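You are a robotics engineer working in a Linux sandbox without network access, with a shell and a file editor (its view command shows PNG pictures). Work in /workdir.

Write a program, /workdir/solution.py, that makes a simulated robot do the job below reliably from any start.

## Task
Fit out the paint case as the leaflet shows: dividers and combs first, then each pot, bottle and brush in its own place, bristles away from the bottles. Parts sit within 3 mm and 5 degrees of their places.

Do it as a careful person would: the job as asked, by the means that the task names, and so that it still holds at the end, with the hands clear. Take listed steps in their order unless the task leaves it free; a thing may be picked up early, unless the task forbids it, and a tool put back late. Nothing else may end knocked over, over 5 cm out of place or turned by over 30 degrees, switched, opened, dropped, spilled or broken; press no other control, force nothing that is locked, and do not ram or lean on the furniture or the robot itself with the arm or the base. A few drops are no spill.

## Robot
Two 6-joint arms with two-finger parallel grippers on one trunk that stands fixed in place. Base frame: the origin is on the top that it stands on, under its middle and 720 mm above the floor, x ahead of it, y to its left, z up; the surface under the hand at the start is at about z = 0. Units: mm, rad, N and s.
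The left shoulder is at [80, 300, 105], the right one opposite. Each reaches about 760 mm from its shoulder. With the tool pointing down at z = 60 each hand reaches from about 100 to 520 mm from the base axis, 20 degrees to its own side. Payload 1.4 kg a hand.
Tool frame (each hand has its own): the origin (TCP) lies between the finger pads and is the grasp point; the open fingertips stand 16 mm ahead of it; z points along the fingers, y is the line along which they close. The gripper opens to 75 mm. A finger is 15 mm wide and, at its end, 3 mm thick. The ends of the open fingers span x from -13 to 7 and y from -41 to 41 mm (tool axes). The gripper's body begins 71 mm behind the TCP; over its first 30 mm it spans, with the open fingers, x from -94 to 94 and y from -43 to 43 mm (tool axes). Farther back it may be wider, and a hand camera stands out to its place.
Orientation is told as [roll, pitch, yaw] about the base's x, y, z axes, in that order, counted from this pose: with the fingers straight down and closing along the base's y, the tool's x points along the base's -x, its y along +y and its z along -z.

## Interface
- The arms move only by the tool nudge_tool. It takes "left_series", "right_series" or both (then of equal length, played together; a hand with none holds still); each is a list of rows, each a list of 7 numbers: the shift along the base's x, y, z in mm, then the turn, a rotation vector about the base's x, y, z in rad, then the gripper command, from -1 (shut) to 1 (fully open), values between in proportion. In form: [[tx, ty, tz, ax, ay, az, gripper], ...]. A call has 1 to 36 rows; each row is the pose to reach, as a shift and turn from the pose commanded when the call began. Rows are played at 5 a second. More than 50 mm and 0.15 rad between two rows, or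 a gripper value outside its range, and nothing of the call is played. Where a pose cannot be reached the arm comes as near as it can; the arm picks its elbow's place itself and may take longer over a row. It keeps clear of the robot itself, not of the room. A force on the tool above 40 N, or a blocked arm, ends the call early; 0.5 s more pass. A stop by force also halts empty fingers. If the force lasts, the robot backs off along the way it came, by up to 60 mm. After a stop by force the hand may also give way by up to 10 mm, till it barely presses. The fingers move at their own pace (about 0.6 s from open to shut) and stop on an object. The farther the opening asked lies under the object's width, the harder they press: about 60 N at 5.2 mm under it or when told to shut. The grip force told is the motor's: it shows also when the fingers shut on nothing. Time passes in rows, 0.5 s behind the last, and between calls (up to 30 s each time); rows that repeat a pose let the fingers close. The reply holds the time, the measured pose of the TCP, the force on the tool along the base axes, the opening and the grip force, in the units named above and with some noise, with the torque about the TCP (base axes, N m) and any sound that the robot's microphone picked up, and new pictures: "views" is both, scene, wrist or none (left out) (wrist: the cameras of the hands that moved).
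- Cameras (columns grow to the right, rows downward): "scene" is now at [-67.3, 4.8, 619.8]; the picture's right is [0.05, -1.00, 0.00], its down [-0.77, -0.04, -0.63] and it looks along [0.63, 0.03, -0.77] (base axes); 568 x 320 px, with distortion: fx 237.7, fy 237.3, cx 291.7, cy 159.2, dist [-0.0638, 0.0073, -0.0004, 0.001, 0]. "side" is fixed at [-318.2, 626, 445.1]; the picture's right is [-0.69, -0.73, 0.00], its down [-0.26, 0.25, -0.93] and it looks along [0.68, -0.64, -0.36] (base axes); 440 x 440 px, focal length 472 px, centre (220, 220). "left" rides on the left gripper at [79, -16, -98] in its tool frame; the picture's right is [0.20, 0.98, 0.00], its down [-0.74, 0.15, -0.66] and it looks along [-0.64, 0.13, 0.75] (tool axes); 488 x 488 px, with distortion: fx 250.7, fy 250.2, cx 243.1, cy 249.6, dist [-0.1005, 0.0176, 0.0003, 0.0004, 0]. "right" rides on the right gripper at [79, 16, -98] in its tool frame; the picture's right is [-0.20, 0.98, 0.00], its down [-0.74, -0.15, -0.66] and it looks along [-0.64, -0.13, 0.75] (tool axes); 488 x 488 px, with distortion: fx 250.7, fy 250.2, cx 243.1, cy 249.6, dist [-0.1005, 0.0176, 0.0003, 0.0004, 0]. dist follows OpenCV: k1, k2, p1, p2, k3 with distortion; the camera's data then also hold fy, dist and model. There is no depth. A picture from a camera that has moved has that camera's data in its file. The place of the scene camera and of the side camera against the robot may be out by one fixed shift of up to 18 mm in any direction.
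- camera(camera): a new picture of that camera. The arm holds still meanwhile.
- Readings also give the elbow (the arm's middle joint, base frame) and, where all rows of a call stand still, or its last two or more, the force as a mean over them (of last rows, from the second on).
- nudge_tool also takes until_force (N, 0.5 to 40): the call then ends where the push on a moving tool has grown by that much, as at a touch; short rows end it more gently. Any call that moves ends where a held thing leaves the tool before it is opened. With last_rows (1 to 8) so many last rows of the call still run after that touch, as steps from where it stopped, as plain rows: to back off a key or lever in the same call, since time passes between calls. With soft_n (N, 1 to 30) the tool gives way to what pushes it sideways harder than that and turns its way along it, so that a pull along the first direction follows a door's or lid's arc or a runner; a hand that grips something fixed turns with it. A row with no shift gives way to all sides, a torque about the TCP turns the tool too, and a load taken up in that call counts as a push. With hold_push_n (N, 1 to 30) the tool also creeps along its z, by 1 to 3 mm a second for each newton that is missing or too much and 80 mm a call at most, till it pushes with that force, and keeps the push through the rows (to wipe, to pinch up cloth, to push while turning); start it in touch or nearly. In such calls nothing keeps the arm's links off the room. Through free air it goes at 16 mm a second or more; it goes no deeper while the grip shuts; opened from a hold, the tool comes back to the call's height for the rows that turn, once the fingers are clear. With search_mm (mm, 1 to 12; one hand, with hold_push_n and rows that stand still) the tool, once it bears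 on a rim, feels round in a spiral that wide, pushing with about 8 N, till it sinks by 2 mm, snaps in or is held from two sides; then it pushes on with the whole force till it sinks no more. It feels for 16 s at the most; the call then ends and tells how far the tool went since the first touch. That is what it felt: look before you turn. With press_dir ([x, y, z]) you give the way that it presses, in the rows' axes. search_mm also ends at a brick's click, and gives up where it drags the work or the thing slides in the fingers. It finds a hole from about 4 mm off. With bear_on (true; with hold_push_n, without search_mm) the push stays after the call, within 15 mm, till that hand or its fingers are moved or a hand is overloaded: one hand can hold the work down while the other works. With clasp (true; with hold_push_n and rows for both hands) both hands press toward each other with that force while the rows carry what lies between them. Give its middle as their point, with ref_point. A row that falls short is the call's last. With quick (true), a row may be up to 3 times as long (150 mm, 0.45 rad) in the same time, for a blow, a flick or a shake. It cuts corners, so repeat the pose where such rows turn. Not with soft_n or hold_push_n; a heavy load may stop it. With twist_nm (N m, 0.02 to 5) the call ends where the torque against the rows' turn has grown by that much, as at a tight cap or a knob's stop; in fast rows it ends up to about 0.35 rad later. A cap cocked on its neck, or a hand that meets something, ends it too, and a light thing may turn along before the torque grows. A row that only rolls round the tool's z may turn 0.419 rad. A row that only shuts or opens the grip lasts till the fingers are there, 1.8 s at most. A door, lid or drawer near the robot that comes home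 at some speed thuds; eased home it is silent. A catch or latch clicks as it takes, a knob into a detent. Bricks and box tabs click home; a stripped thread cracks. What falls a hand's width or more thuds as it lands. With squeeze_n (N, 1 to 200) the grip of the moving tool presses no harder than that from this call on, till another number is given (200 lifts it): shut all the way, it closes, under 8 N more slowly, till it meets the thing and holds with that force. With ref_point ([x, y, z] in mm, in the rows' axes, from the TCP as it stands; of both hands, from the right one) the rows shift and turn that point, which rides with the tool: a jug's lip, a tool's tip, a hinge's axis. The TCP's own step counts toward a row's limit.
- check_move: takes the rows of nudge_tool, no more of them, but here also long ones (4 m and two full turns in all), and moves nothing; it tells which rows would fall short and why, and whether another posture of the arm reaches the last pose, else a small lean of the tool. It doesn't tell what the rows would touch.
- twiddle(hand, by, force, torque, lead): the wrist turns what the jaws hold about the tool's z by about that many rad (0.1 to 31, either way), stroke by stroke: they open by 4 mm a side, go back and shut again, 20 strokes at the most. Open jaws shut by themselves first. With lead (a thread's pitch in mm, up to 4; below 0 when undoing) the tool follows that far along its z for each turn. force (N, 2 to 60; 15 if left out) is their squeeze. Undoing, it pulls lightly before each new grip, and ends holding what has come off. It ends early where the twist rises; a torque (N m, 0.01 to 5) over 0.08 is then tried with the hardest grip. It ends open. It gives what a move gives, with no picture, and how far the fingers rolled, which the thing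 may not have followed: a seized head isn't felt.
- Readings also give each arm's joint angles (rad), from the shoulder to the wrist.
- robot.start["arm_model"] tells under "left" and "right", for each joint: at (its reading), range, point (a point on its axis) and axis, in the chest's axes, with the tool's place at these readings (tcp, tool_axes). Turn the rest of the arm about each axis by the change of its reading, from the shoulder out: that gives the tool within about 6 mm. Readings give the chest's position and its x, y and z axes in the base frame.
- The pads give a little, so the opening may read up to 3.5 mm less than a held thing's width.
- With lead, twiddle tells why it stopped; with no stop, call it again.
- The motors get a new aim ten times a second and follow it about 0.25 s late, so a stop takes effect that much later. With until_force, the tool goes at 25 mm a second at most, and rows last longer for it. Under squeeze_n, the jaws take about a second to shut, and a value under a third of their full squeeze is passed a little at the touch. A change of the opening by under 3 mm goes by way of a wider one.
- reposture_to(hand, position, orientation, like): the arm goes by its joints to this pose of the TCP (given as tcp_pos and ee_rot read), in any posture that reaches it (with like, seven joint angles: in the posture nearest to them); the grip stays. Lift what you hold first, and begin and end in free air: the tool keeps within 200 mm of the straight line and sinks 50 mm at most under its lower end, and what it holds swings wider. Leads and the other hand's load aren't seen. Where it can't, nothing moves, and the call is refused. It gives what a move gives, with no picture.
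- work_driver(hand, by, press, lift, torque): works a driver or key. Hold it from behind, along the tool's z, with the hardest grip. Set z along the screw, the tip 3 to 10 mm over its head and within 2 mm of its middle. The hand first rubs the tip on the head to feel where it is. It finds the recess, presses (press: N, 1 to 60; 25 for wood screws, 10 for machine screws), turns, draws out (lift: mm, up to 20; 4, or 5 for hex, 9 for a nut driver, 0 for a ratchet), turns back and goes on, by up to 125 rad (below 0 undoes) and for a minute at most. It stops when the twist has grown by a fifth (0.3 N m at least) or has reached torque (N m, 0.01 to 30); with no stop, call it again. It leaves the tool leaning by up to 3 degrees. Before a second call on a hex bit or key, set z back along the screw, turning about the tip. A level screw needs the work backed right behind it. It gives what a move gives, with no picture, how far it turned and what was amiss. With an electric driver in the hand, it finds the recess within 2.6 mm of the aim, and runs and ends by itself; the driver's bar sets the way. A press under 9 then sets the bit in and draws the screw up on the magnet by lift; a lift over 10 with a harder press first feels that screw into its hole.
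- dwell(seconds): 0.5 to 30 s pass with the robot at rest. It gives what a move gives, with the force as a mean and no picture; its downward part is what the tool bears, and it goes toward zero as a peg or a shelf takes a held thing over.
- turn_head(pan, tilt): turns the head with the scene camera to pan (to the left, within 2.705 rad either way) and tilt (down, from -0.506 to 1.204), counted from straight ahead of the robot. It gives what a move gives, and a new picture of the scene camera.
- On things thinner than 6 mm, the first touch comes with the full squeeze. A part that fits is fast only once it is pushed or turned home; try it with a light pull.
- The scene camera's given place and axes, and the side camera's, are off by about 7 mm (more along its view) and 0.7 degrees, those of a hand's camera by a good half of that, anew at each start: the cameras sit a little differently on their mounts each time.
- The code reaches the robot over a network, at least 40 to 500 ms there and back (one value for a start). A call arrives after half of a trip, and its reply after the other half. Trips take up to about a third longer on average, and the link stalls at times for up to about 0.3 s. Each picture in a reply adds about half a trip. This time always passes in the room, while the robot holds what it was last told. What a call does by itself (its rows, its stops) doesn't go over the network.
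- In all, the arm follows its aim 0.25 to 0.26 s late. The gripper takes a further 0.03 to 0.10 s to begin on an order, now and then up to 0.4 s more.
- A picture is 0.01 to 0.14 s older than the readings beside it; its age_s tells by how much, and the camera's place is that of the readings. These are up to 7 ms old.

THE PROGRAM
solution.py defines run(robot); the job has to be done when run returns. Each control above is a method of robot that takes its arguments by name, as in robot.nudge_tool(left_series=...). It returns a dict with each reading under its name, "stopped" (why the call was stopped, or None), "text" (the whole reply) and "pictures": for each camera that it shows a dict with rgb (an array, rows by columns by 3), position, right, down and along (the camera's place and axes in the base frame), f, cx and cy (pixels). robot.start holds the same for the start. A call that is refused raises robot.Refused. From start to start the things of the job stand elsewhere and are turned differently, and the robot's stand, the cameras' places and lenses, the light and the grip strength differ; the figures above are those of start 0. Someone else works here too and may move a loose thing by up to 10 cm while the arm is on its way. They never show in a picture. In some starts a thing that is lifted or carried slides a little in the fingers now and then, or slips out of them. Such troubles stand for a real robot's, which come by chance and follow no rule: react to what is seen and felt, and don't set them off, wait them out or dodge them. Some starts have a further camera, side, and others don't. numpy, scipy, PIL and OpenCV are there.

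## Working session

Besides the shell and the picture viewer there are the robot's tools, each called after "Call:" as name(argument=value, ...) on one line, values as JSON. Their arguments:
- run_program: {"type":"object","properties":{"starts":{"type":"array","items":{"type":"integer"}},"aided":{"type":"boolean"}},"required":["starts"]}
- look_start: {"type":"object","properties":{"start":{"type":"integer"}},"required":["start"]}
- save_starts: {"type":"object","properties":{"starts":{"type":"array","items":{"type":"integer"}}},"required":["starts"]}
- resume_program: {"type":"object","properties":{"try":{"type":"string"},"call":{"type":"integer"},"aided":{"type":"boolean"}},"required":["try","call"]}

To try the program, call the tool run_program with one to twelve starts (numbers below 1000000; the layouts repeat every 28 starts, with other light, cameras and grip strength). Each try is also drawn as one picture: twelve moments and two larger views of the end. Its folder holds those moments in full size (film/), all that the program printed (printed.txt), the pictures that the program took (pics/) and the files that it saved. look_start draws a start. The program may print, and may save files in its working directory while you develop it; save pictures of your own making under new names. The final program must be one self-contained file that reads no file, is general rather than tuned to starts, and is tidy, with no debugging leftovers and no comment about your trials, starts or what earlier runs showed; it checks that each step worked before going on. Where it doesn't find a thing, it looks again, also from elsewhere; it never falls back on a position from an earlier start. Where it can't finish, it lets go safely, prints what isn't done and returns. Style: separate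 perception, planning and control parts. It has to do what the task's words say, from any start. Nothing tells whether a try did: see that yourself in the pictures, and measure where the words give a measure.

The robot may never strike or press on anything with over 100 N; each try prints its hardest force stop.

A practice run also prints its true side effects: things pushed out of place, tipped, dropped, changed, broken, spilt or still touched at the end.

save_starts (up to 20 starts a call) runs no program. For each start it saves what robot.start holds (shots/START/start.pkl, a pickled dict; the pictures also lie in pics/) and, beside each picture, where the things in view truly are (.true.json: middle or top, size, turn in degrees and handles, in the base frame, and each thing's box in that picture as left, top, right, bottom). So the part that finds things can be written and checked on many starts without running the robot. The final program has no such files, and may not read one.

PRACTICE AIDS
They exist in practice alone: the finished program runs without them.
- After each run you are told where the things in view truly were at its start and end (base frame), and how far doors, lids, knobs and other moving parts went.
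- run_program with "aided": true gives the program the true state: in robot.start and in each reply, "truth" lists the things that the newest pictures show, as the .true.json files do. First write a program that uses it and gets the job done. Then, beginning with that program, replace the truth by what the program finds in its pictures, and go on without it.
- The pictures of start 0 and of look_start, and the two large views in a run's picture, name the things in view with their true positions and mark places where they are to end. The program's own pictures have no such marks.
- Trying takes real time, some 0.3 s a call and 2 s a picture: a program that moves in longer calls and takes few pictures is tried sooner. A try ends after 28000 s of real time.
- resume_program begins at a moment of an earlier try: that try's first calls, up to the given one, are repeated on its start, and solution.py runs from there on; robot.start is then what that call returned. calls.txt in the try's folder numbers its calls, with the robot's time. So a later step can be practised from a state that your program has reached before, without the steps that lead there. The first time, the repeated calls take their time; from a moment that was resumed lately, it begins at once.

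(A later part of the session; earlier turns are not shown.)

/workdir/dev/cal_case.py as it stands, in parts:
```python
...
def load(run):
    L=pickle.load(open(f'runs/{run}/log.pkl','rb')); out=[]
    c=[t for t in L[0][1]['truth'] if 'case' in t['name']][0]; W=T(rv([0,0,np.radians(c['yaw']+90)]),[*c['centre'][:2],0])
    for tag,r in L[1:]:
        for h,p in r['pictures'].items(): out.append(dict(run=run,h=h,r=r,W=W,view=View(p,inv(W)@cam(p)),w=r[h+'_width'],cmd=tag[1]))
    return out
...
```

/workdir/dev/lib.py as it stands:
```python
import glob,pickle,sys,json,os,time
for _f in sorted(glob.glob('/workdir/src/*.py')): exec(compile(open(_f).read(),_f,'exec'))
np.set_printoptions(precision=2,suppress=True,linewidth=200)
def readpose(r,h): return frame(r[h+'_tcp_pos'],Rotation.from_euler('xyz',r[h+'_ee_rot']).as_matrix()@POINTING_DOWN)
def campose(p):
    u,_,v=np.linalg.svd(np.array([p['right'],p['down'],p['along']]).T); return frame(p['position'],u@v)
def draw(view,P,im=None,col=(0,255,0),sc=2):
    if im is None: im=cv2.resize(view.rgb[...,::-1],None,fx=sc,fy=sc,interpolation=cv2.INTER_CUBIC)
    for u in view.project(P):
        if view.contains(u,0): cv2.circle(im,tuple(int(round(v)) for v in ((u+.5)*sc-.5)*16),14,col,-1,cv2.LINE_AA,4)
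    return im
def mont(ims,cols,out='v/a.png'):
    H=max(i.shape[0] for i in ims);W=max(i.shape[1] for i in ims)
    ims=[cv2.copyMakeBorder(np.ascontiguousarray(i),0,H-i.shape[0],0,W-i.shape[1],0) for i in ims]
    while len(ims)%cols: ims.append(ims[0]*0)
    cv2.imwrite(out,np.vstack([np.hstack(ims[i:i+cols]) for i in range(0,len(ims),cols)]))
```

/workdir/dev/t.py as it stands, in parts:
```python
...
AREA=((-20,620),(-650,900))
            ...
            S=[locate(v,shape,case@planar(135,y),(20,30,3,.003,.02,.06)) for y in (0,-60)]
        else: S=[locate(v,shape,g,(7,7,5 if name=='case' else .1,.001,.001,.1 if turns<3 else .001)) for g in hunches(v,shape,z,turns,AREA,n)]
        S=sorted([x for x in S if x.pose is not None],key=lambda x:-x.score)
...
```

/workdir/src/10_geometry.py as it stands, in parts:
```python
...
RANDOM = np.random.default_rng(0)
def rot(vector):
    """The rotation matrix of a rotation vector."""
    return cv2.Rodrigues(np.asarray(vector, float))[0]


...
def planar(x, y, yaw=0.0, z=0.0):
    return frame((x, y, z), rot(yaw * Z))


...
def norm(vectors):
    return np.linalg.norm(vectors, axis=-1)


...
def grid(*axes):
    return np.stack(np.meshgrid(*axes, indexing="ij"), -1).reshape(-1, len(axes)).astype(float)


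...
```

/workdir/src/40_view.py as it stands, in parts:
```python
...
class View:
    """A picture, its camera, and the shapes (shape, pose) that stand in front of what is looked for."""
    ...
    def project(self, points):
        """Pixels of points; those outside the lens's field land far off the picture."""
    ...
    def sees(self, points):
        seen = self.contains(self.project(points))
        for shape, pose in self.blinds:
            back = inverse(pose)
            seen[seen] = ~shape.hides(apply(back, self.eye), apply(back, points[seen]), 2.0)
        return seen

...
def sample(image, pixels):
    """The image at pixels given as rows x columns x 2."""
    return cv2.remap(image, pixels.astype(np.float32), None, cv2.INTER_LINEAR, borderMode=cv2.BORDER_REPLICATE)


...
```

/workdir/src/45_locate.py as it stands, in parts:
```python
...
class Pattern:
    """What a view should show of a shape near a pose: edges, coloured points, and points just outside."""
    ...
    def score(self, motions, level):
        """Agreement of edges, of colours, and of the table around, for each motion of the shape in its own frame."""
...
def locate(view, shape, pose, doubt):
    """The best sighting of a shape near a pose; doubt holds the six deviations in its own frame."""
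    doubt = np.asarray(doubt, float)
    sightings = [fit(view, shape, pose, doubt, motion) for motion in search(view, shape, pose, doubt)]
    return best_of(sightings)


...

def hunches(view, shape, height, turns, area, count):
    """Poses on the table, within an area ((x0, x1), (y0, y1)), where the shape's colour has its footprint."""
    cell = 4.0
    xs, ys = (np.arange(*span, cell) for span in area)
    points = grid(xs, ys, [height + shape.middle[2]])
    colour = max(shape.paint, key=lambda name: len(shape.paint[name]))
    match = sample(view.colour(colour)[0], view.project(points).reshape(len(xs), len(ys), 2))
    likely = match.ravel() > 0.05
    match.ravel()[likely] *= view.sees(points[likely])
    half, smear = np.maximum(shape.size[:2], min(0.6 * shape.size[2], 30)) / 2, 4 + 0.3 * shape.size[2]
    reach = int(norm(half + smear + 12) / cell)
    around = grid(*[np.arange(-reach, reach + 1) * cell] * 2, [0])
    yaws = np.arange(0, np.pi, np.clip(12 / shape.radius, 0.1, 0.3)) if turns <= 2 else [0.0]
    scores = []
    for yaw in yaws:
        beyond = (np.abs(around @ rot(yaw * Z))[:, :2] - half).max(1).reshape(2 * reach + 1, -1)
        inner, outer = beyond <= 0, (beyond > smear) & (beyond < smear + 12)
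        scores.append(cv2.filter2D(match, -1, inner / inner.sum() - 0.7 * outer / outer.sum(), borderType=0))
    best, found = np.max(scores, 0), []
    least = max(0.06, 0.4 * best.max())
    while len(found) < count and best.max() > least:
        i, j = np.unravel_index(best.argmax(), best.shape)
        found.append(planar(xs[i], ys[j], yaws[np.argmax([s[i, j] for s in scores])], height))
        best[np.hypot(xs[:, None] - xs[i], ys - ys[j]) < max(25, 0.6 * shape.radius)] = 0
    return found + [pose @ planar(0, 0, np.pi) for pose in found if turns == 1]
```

View /workdir/v/a.png

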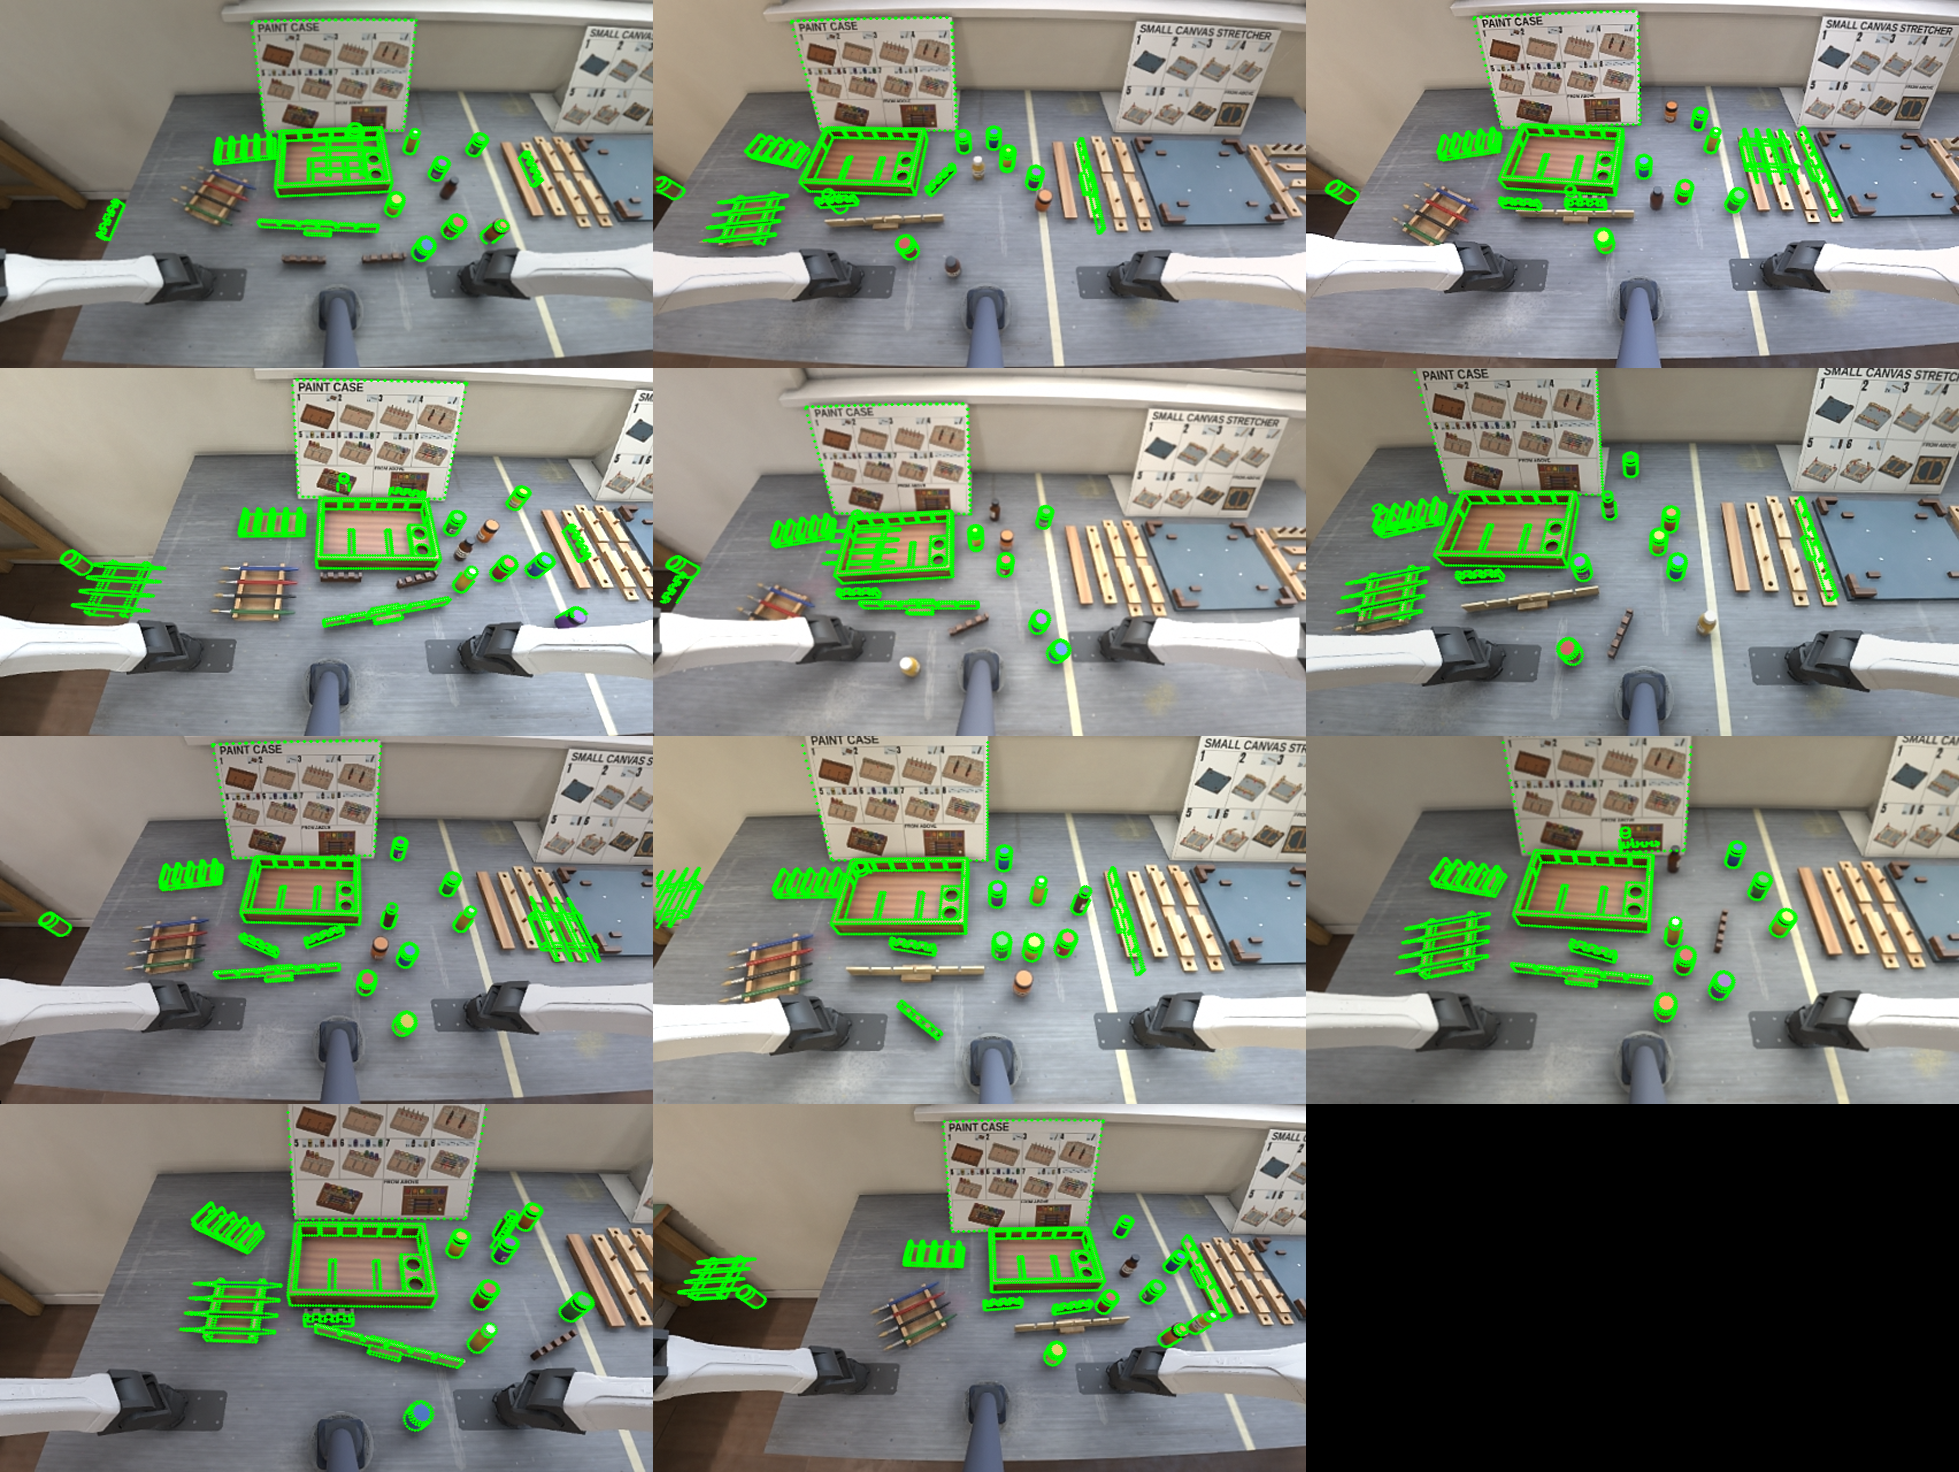

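```bash
cd /workdir && python - <<'E'
s=open('src/45_locate.py').read()
a=s.index('def hunches(')
s=s[:a]+'''def hunches(view, shape, height, turns, area, count=25):
    """Poses on the table, within an area ((x0, x1), (y0, y1)), where the shape's colour has its footprint."""
    cell = 4.0
    colour = max(shape.paint, key=lambda name: len(shape.paint[name]))
    low, high = shape.paint[colour].min(0), shape.paint[colour].max(0)
    middle, size = (low + high) / 2, high - low
    xs, ys = (np.arange(*span, cell) for span in area)
    points = grid(xs, ys, [height + middle[2]])
    pixels, seen = view.project(points).reshape(len(xs), len(ys), 2), view.sees(points).reshape(len(xs), len(ys))
    match = seen * sample(view.colour(colour)[0], pixels)
    grey = np.where(seen, sample(view.colour("grey")[0], pixels), np.float32(0.5))
    half, smear = np.maximum(size[:2], min(0.6 * size[2], 30)) / 2, 4 + 0.4 * size[2]
    reach = int(norm(half + smear + 14) / cell)
    around = grid(*[np.arange(-reach, reach + 1) * cell] * 2, [0])
    yaws = np.arange(0, np.pi, np.clip(10 / norm(half), 0.07, 0.3)) if turns <= 2 else [0.0]
    scores = []
    for yaw in yaws:
        beyond = (np.abs(around @ rot(yaw * Z))[:, :2] - half).max(1).reshape(2 * reach + 1, -1)
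        inner, outer = (mask / mask.sum() for mask in (beyond <= 0, (beyond > smear) & (beyond < smear + 14)))
        filled = cv2.filter2D(match, -1, inner - 0.5 * outer, borderType=cv2.BORDER_CONSTANT)
        scores.append(filled * np.maximum(0.3 + cv2.filter2D(grey, -1, outer - 0.5 * inner), 0.05))
    best, found = np.max(scores, 0), []
    least = max(0.03, 0.2 * best.max())
    while len(found) < count and best.max() > least:
        i, j = np.unravel_index(best.argmax(), best.shape)
        yaw = yaws[np.argmax([score[i, j] for score in scores])]
        found += [planar(xs[i], ys[j], yaw + flip, height) @ planar(*-middle[:2])
                  for flip in ((0, np.pi) if turns == 1 else (0,))]
        best[np.hypot(xs[:, None] - xs[i], ys - ys[j]) < max(25, 0.5 * norm(half))] = 0
    return found


def hunt(view, shape, height, turns, area):
    """The best sighting of a shape that stands anywhere in an area of the table."""
    doubt = np.array([7, 7, 3, 0.008, 0.008, 0.1 if turns <= 2 else 0.001])

    def promise(pose):
        pattern = Pattern(view, shape, pose, 50)
        return sum(pattern.score(RANDOM.normal(size=(250, 6)) * doubt, 1)).max() if pattern.enough else 0.0

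    poses = sorted(hunches(view, shape, height, turns, area), key=promise, reverse=True)
    return [locate(view, shape, pose, doubt) for pose in poses[:4]]

'''
open('src/45_locate.py','w').write(s)
s=open('dev/t.py').read()
s=s.replace("[locate(v,shape,g,(7,7,5 if name=='case' else .1,.001,.001,.1 if turns<3 else .001)) for g in hunches(v,shape,z,turns,AREA,n)]","hunt(v,shape,z,turns,AREA)")
open('dev/t.py','w').write(s)
E
export OMP_NUM_THREADS=1 OPENBLAS_NUM_THREADS=1; python dev/t.py 0 1 2 3 4 5 6 7 8 10 11
```

```text
0 43.6s case 0.92/0.90/1.95|1.78; leaflet 0.93/0.45/1.60|0.00; rack 0.80/0.87/1.76|1.57; long 0.86/0.79/1.85|1.39; brack 0.92/0.76/1.79|1.76; red 0.96/0.38/1.64|0.55; orange 0.91/0.40/1.61|0.89; yellow 0.80/0.45/1.68|0.00; green 0.94/0.46/1.60|0.00; blue 0.85/0.45/1.63|0.00; purple 0.88/0.36/1.57|0.99; comb 0.92/0.68/1.65|1.61; comb 0.87/0.64/1.58|1.23; brown 0.68/0.54/1.62|1.55; oil 0.91/0.58/1.86|1.44
1 36.6s case 0.89/0.86/1.69|1.36; leaflet 0.89/0.48/1.57|0.00; rack 0.77/0.89/1.64|1.37; long 0.88/0.72/1.84|1.52; brack 0.53/0.63/1.22|1.11; red 0.75/0.49/1.66|0.00; orange 0.76/0.39/1.53|1.28; yellow 0.78/0.46/1.71|0.00; green 0.93/0.60/1.85|0.00; blue 0.87/0.52/1.76|0.00; purple 0.95/0.46/1.66|0.00; comb 0.83/0.84/1.68|1.65; comb 0.75/0.66/1.66|1.62; brown 0.73/0.53/1.50|1.07; oil 0.68/0.47/1.52|1.50
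2 39.9s case 0.93/0.87/1.90|1.71; leaflet 0.90/0.43/1.52|1.11; rack 0.81/0.93/1.80|1.42; long 0.92/0.77/1.88|1.57; brack 0.94/0.77/1.78|1.78; red 0.99/0.56/1.94|0.00; orange 0.91/0.42/1.72|1.12; yellow 0.85/0.45/1.74|0.00; green 0.92/0.66/1.89|0.00; blue 0.98/0.59/1.92|0.00; purple 0.89/0.62/1.89|0.00; comb 0.85/0.90/1.81|1.20; comb 0.77/0.48/1.22|1.22; brown 0.99/0.50/1.79|1.58; oil 0.95/0.60/1.76|1.03
3 34.0s case 0.94/0.90/2.01|1.84; leaflet 0.94/0.52/1.68|0.00; rack 0.84/0.93/1.94|1.52; long 0.89/0.77/1.87|1.28; brack 0.91/0.77/1.87|1.82; red 0.92/0.56/1.81|0.91; orange 0.89/0.35/1.62|0.95; yellow 0.89/0.41/1.67|0.00; green 0.97/0.49/1.78|0.82; blue 0.93/0.60/1.82|0.00; purple 0.93/0.60/1.87|0.67 s0.3; comb 0.81/0.67/1.68|1.58; comb 0.98/0.56/1.54|1.01; brown 0.68/0.52/1.55|1.47; oil 1.00/0.57/1.87|1.25
4 38.2s case 0.93/0.91/1.96|1.81; leaflet 0.88/0.36/1.47|0.00; rack 0.77/0.94/1.83|1.47; long 0.83/0.78/1.83|1.44; brack 0.42/0.41/1.05|1.03; red 0.90/0.37/1.60|0.00; orange 0.80/0.22/1.40|1.09; yellow 0.75/0.37/1.55|0.00; green 0.96/0.34/1.48|1.10; blue 0.89/0.38/1.49|0.00; purple 0.88/0.45/1.63|0.00; comb 0.75/0.92/1.75|1.65; comb 0.73/0.84/1.65|1.63 s0.5; brown 0.94/0.45/1.57|1.42; oil 0.89/0.48/1.66|1.40
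5 43.0s case 0.94/0.86/1.63|1.39; leaflet 0.79/0.48/1.47|0.00; rack 0.87/0.93/1.82|1.10; long 0.64/0.74/1.56|1.53; brack 0.54/0.64/1.22|1.20; red 0.83/0.40/1.59|0.00; orange 0.95/0.51/1.84|0.00; yellow 0.94/0.36/1.69|0.00; green 0.96/0.76/2.05|0.00; blue 0.93/0.56/1.88|0.00; purple 0.87/0.43/1.62|0.99; comb 0.88/0.89/1.76|1.61; comb 0.87/0.53/1.60|1.08; brown 0.98/0.50/1.63|1.51; oil 0.82/0.64/1.60|1.30
6 36.2s case 0.96/0.91/1.83|1.65; leaflet 0.90/0.43/1.52|0.00; rack 0.84/0.93/1.83|1.42; long 0.86/0.85/1.92|1.41; brack 0.93/0.85/1.87|1.81; red 0.83/0.42/1.65|0.00; orange 0.92/0.32/1.61|0.85; yellow 0.92/0.36/1.67|0.00; green 0.97/0.69/1.91|0.00; blue 0.99/0.58/1.88|0.00; purple 0.91/0.55/1.78|1.13; comb 0.91/0.82/1.83|1.71; comb 0.89/0.71/1.71|1.16; brown 1.00/0.57/1.89|1.04; oil 0.96/0.60/1.80|1.02
7 39.9s case 0.93/0.92/1.95|1.70; leaflet 0.83/0.50/1.65|0.00; rack 0.88/0.93/1.83|1.64; long 0.89/0.82/1.94|1.38; brack 0.56/0.58/1.22|1.22; red 0.99/0.49/1.85|0.64; orange 0.67/0.76/1.58|1.43 s0.5; yellow 0.95/0.34/1.66|0.87; green 0.98/0.56/1.87|0.00; blue 0.90/0.62/1.93|0.00; purple 0.94/0.63/1.94|0.00; comb 0.94/0.81/1.74|1.61; comb 0.72/0.83/1.78|1.62 s0.2; brown 0.98/0.47/1.65|1.48; oil 0.97/0.65/1.98|1.03
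8 38.9s case 0.93/0.91/1.97|1.74; leaflet 0.77/0.49/1.44|0.00 s0.8; rack 0.75/0.94/1.76|1.21; long 0.82/0.84/1.88|1.38; brack 0.91/0.84/1.85|1.82; red 0.90/0.50/1.75|0.62; orange 0.76/0.27/1.44|1.26; yellow 0.89/0.49/1.70|0.00; green 0.95/0.56/1.82|0.00; blue 0.87/0.55/1.83|0.00; purple 0.96/0.62/1.87|0.00; comb 0.86/0.72/1.66|1.57; comb 0.84/0.49/1.59|1.21; brown 0.81/0.58/1.61|0.94; oil 0.91/0.58/1.81|1.44
10 44.5s case 0.94/0.94/1.92|1.64; leaflet 0.92/0.47/1.73|0.00 s0.7; rack 0.83/0.92/1.77|1.45; long 0.89/0.80/1.85|1.24; brack 0.88/0.81/1.84|1.75; red 0.98/0.67/1.98|0.00; orange 0.91/0.56/1.78|0.00; yellow 0.94/0.53/1.90|0.00; green 0.95/0.77/1.98|1.01; blue 0.84/0.58/1.68|0.00; purple 0.94/0.60/1.81|0.00; comb 0.97/0.65/1.56|1.32; comb 0.94/0.54/1.53|1.19; brown 0.93/0.55/1.66|1.36; oil 0.95/0.61/1.83|1.50
11 41.2s case 0.96/0.92/1.92|1.73; leaflet 1.00/0.38/1.47|1.08; rack 0.87/0.91/1.83|1.42; long 0.87/0.80/1.90|1.20; brack 0.94/0.81/1.88|1.80; red 0.96/0.62/1.88|0.00; orange 0.88/0.58/1.82|0.83; yellow 0.80/0.36/1.60|0.00; green 0.96/0.55/1.82|0.00; blue 0.94/0.56/1.79|0.00; purple 0.93/0.64/1.89|0.00; comb 0.86/0.73/1.70|1.68; comb 0.92/0.67/1.68|0.93; brown 0.99/0.43/1.60|1.32; oil 0.94/0.35/1.44|1.09
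```

View /workdir/v/a.png

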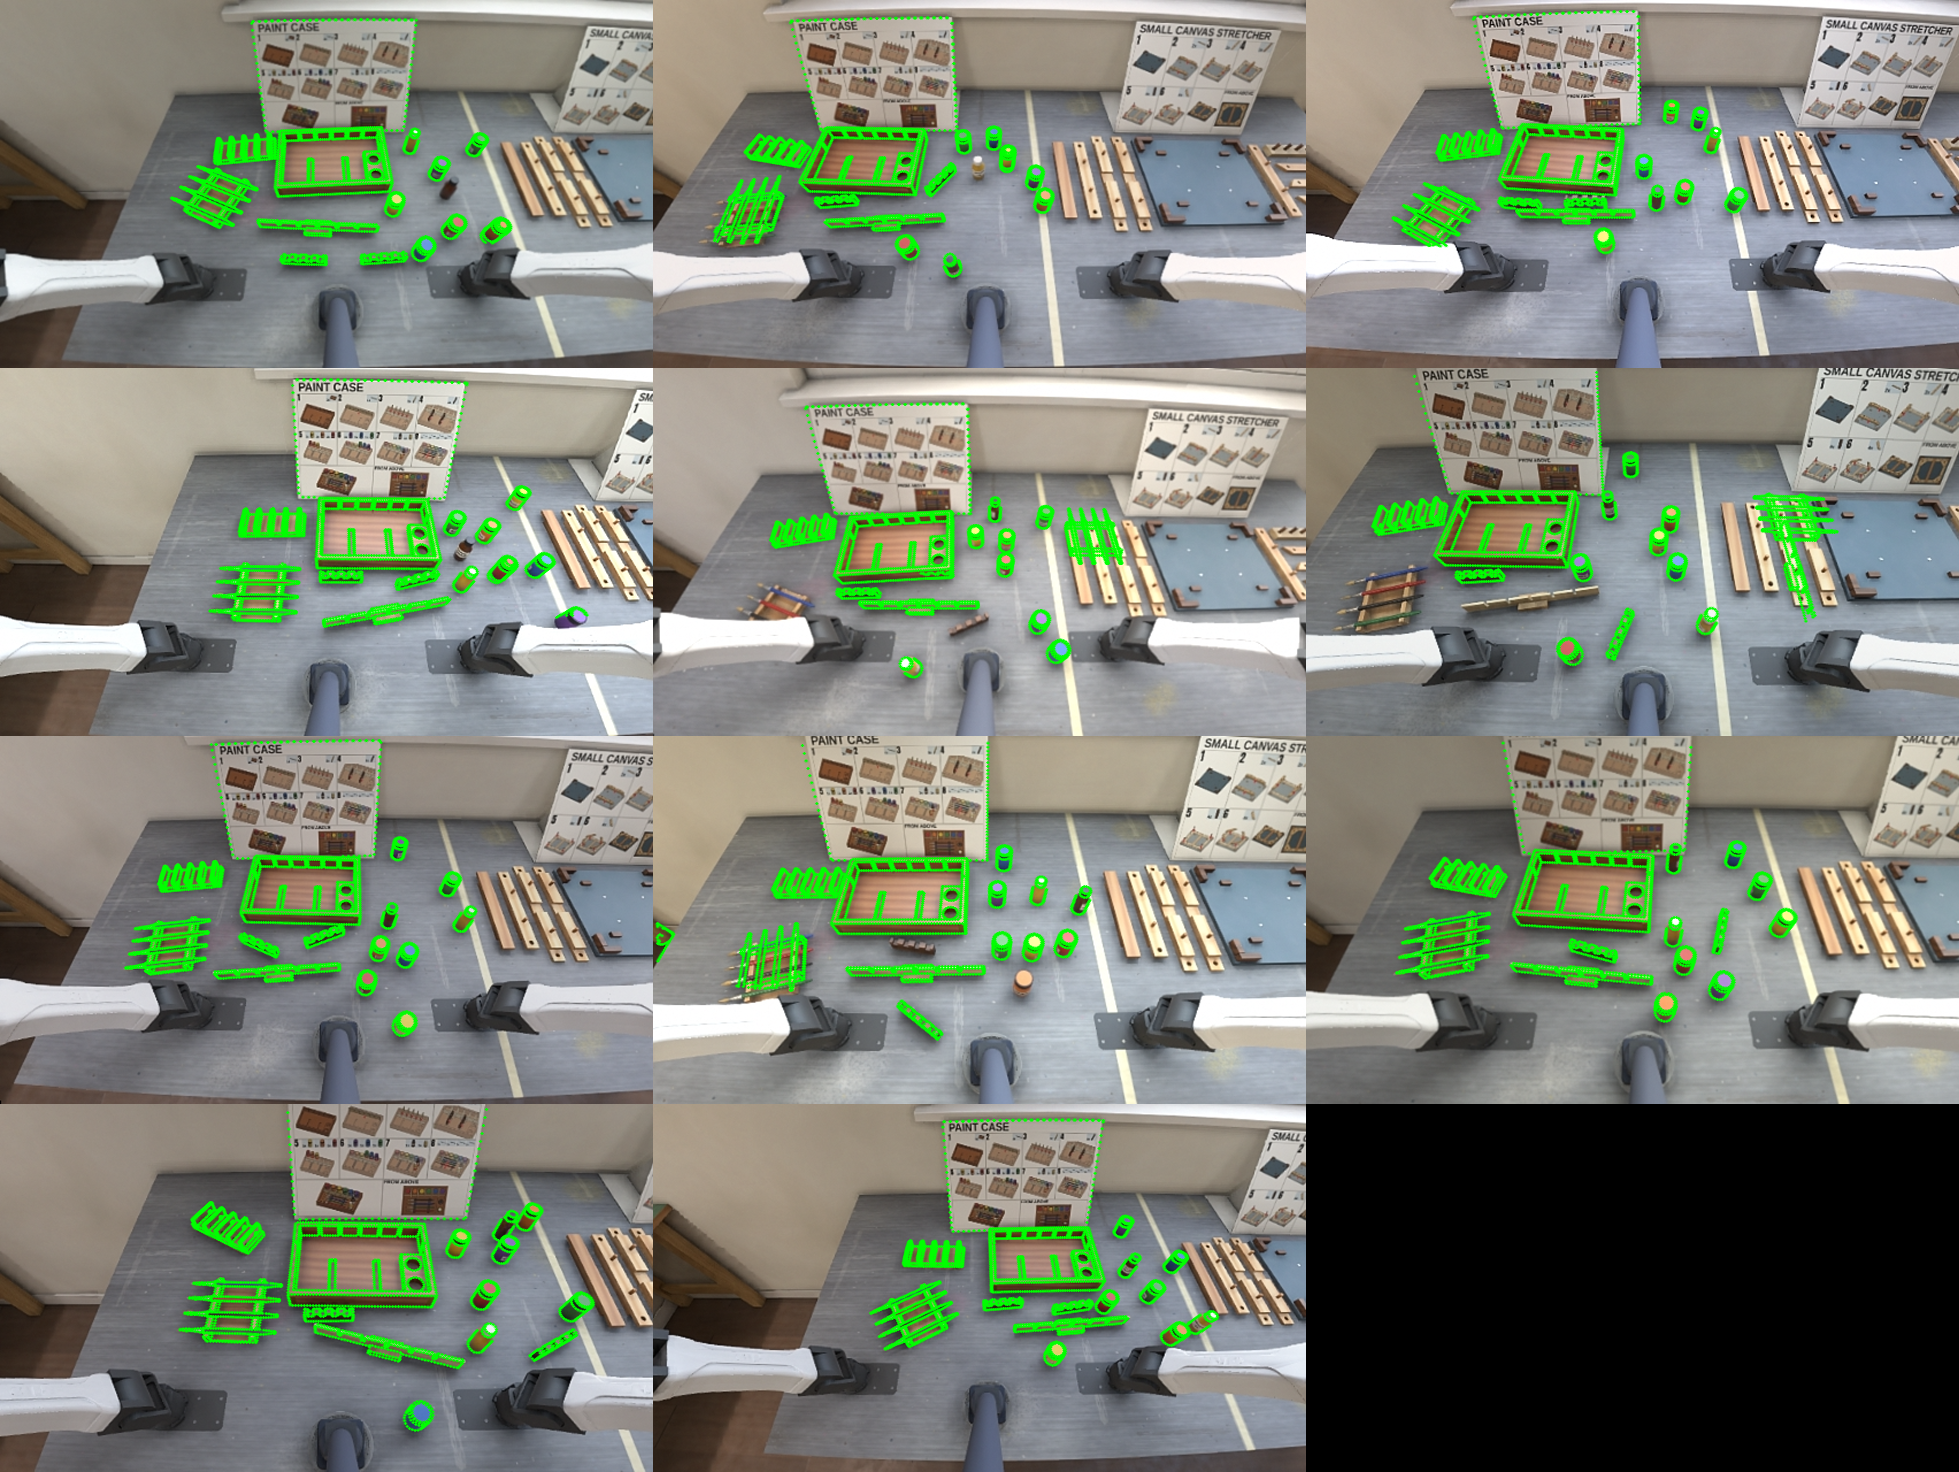

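```bash
cd /workdir && export OMP_NUM_THREADS=1 OPENBLAS_NUM_THREADS=1; python -m cProfile -s tottime dev/t.py 5 2>&1 | head -24 | cut -c1-150; cat > dev/t2.py <<'E'
exec(open('dev/lib.py').read())
ims=[]
for s in (5,1):
    L=pickle.load(open(f'runs/009_start{s}/log.pkl','rb')); p=L[2]['pictures']['scene']; v=View(p,campose(p))
    c=lambda *n:(np.dstack([v.colour(k)[0] for k in n])*255).astype(np.uint8)
    h,sa,va=v.hsv()
    ims+=[v.rgb[...,::-1],c('pale wood','wood','grey')]
    if s==5: print(h[203:213,150],sa[203:213,150],va[203:213,150],sep='\n')
mont([cv2.resize(i[80:280,:400],None,fx=2,fy=2) for i in ims],2)
E
python dev/t2.py
```

```text
5 48.9s case 0.94/0.86/1.62|1.24; leaflet 0.79/0.50/1.46|0.00; rack 0.86/0.92/1.81|1.44; long 0.92/0.68/1.78|1.54; brack 0.59/0.62/1.23|1.21; red 0.83
         5958706 function calls (5891510 primitive calls) in 51.097 seconds

   Ordered by: internal time

   ncalls  tottime  percall  cumtime  percall filename:lineno(function)
    33956   14.531    0.000   25.015    0.001 20_shapes.py:32(hides)
   171304    4.655    0.000    4.655    0.000 {method 'reduce' of 'numpy.ufunc' objects}
     9226    4.519    0.000    5.249    0.001 40_view.py:51(project)
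      364    2.352    0.006    2.352    0.006 {filter2D}
    35223    1.852    0.000    5.246    0.000 numeric.py:1556(cross)
    81648    1.851    0.000    1.878    0.000 10_geometry.py:58(apply)
     2339    1.361    0.001    5.022    0.002 45_locate.py:50(pixels)
    92348    1.284    0.000    3.468    0.000 _linalg.py:2623(norm)
   211851    1.164    0.000    1.724    0.000 numeric.py:1420(normalize_axis_tuple)
     1698    0.940    0.001   26.086    0.015 40_view.py:67(sees)
     5715    0.918    0.000   10.169    0.002 20_shapes.py:144(hides)
   105925    0.849    0.000    2.952    0.000 numeric.py:1482(moveaxis)
    44052    0.830    0.000    2.694    0.000 10_geometry.py:81(unit)
    12135    0.702    0.000    0.732    0.000 _methods.py:98(_clip)
    39817    0.653    0.000    1.298    0.000 10_geometry.py:54(inverse)
      773    0.629    0.001    1.305    0.002 40_view.py:157(find_edges)
     2619    0.615    0.000    1.287    0.000 40_view.py:147(look_up)
     7925    0.601    0.000    1.647    0.000 40_view.py:64(contains)
[39.62 38.14 37.32 36.38 34.33 35.02 34.07 32.92 33.69 33.89]
[0.16 0.2  0.26 0.4  0.43 0.44 0.4  0.31 0.19 0.07]
[1.28 1.7  1.39 0.8  0.7  0.65 0.63 0.6  0.48 0.44]
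```

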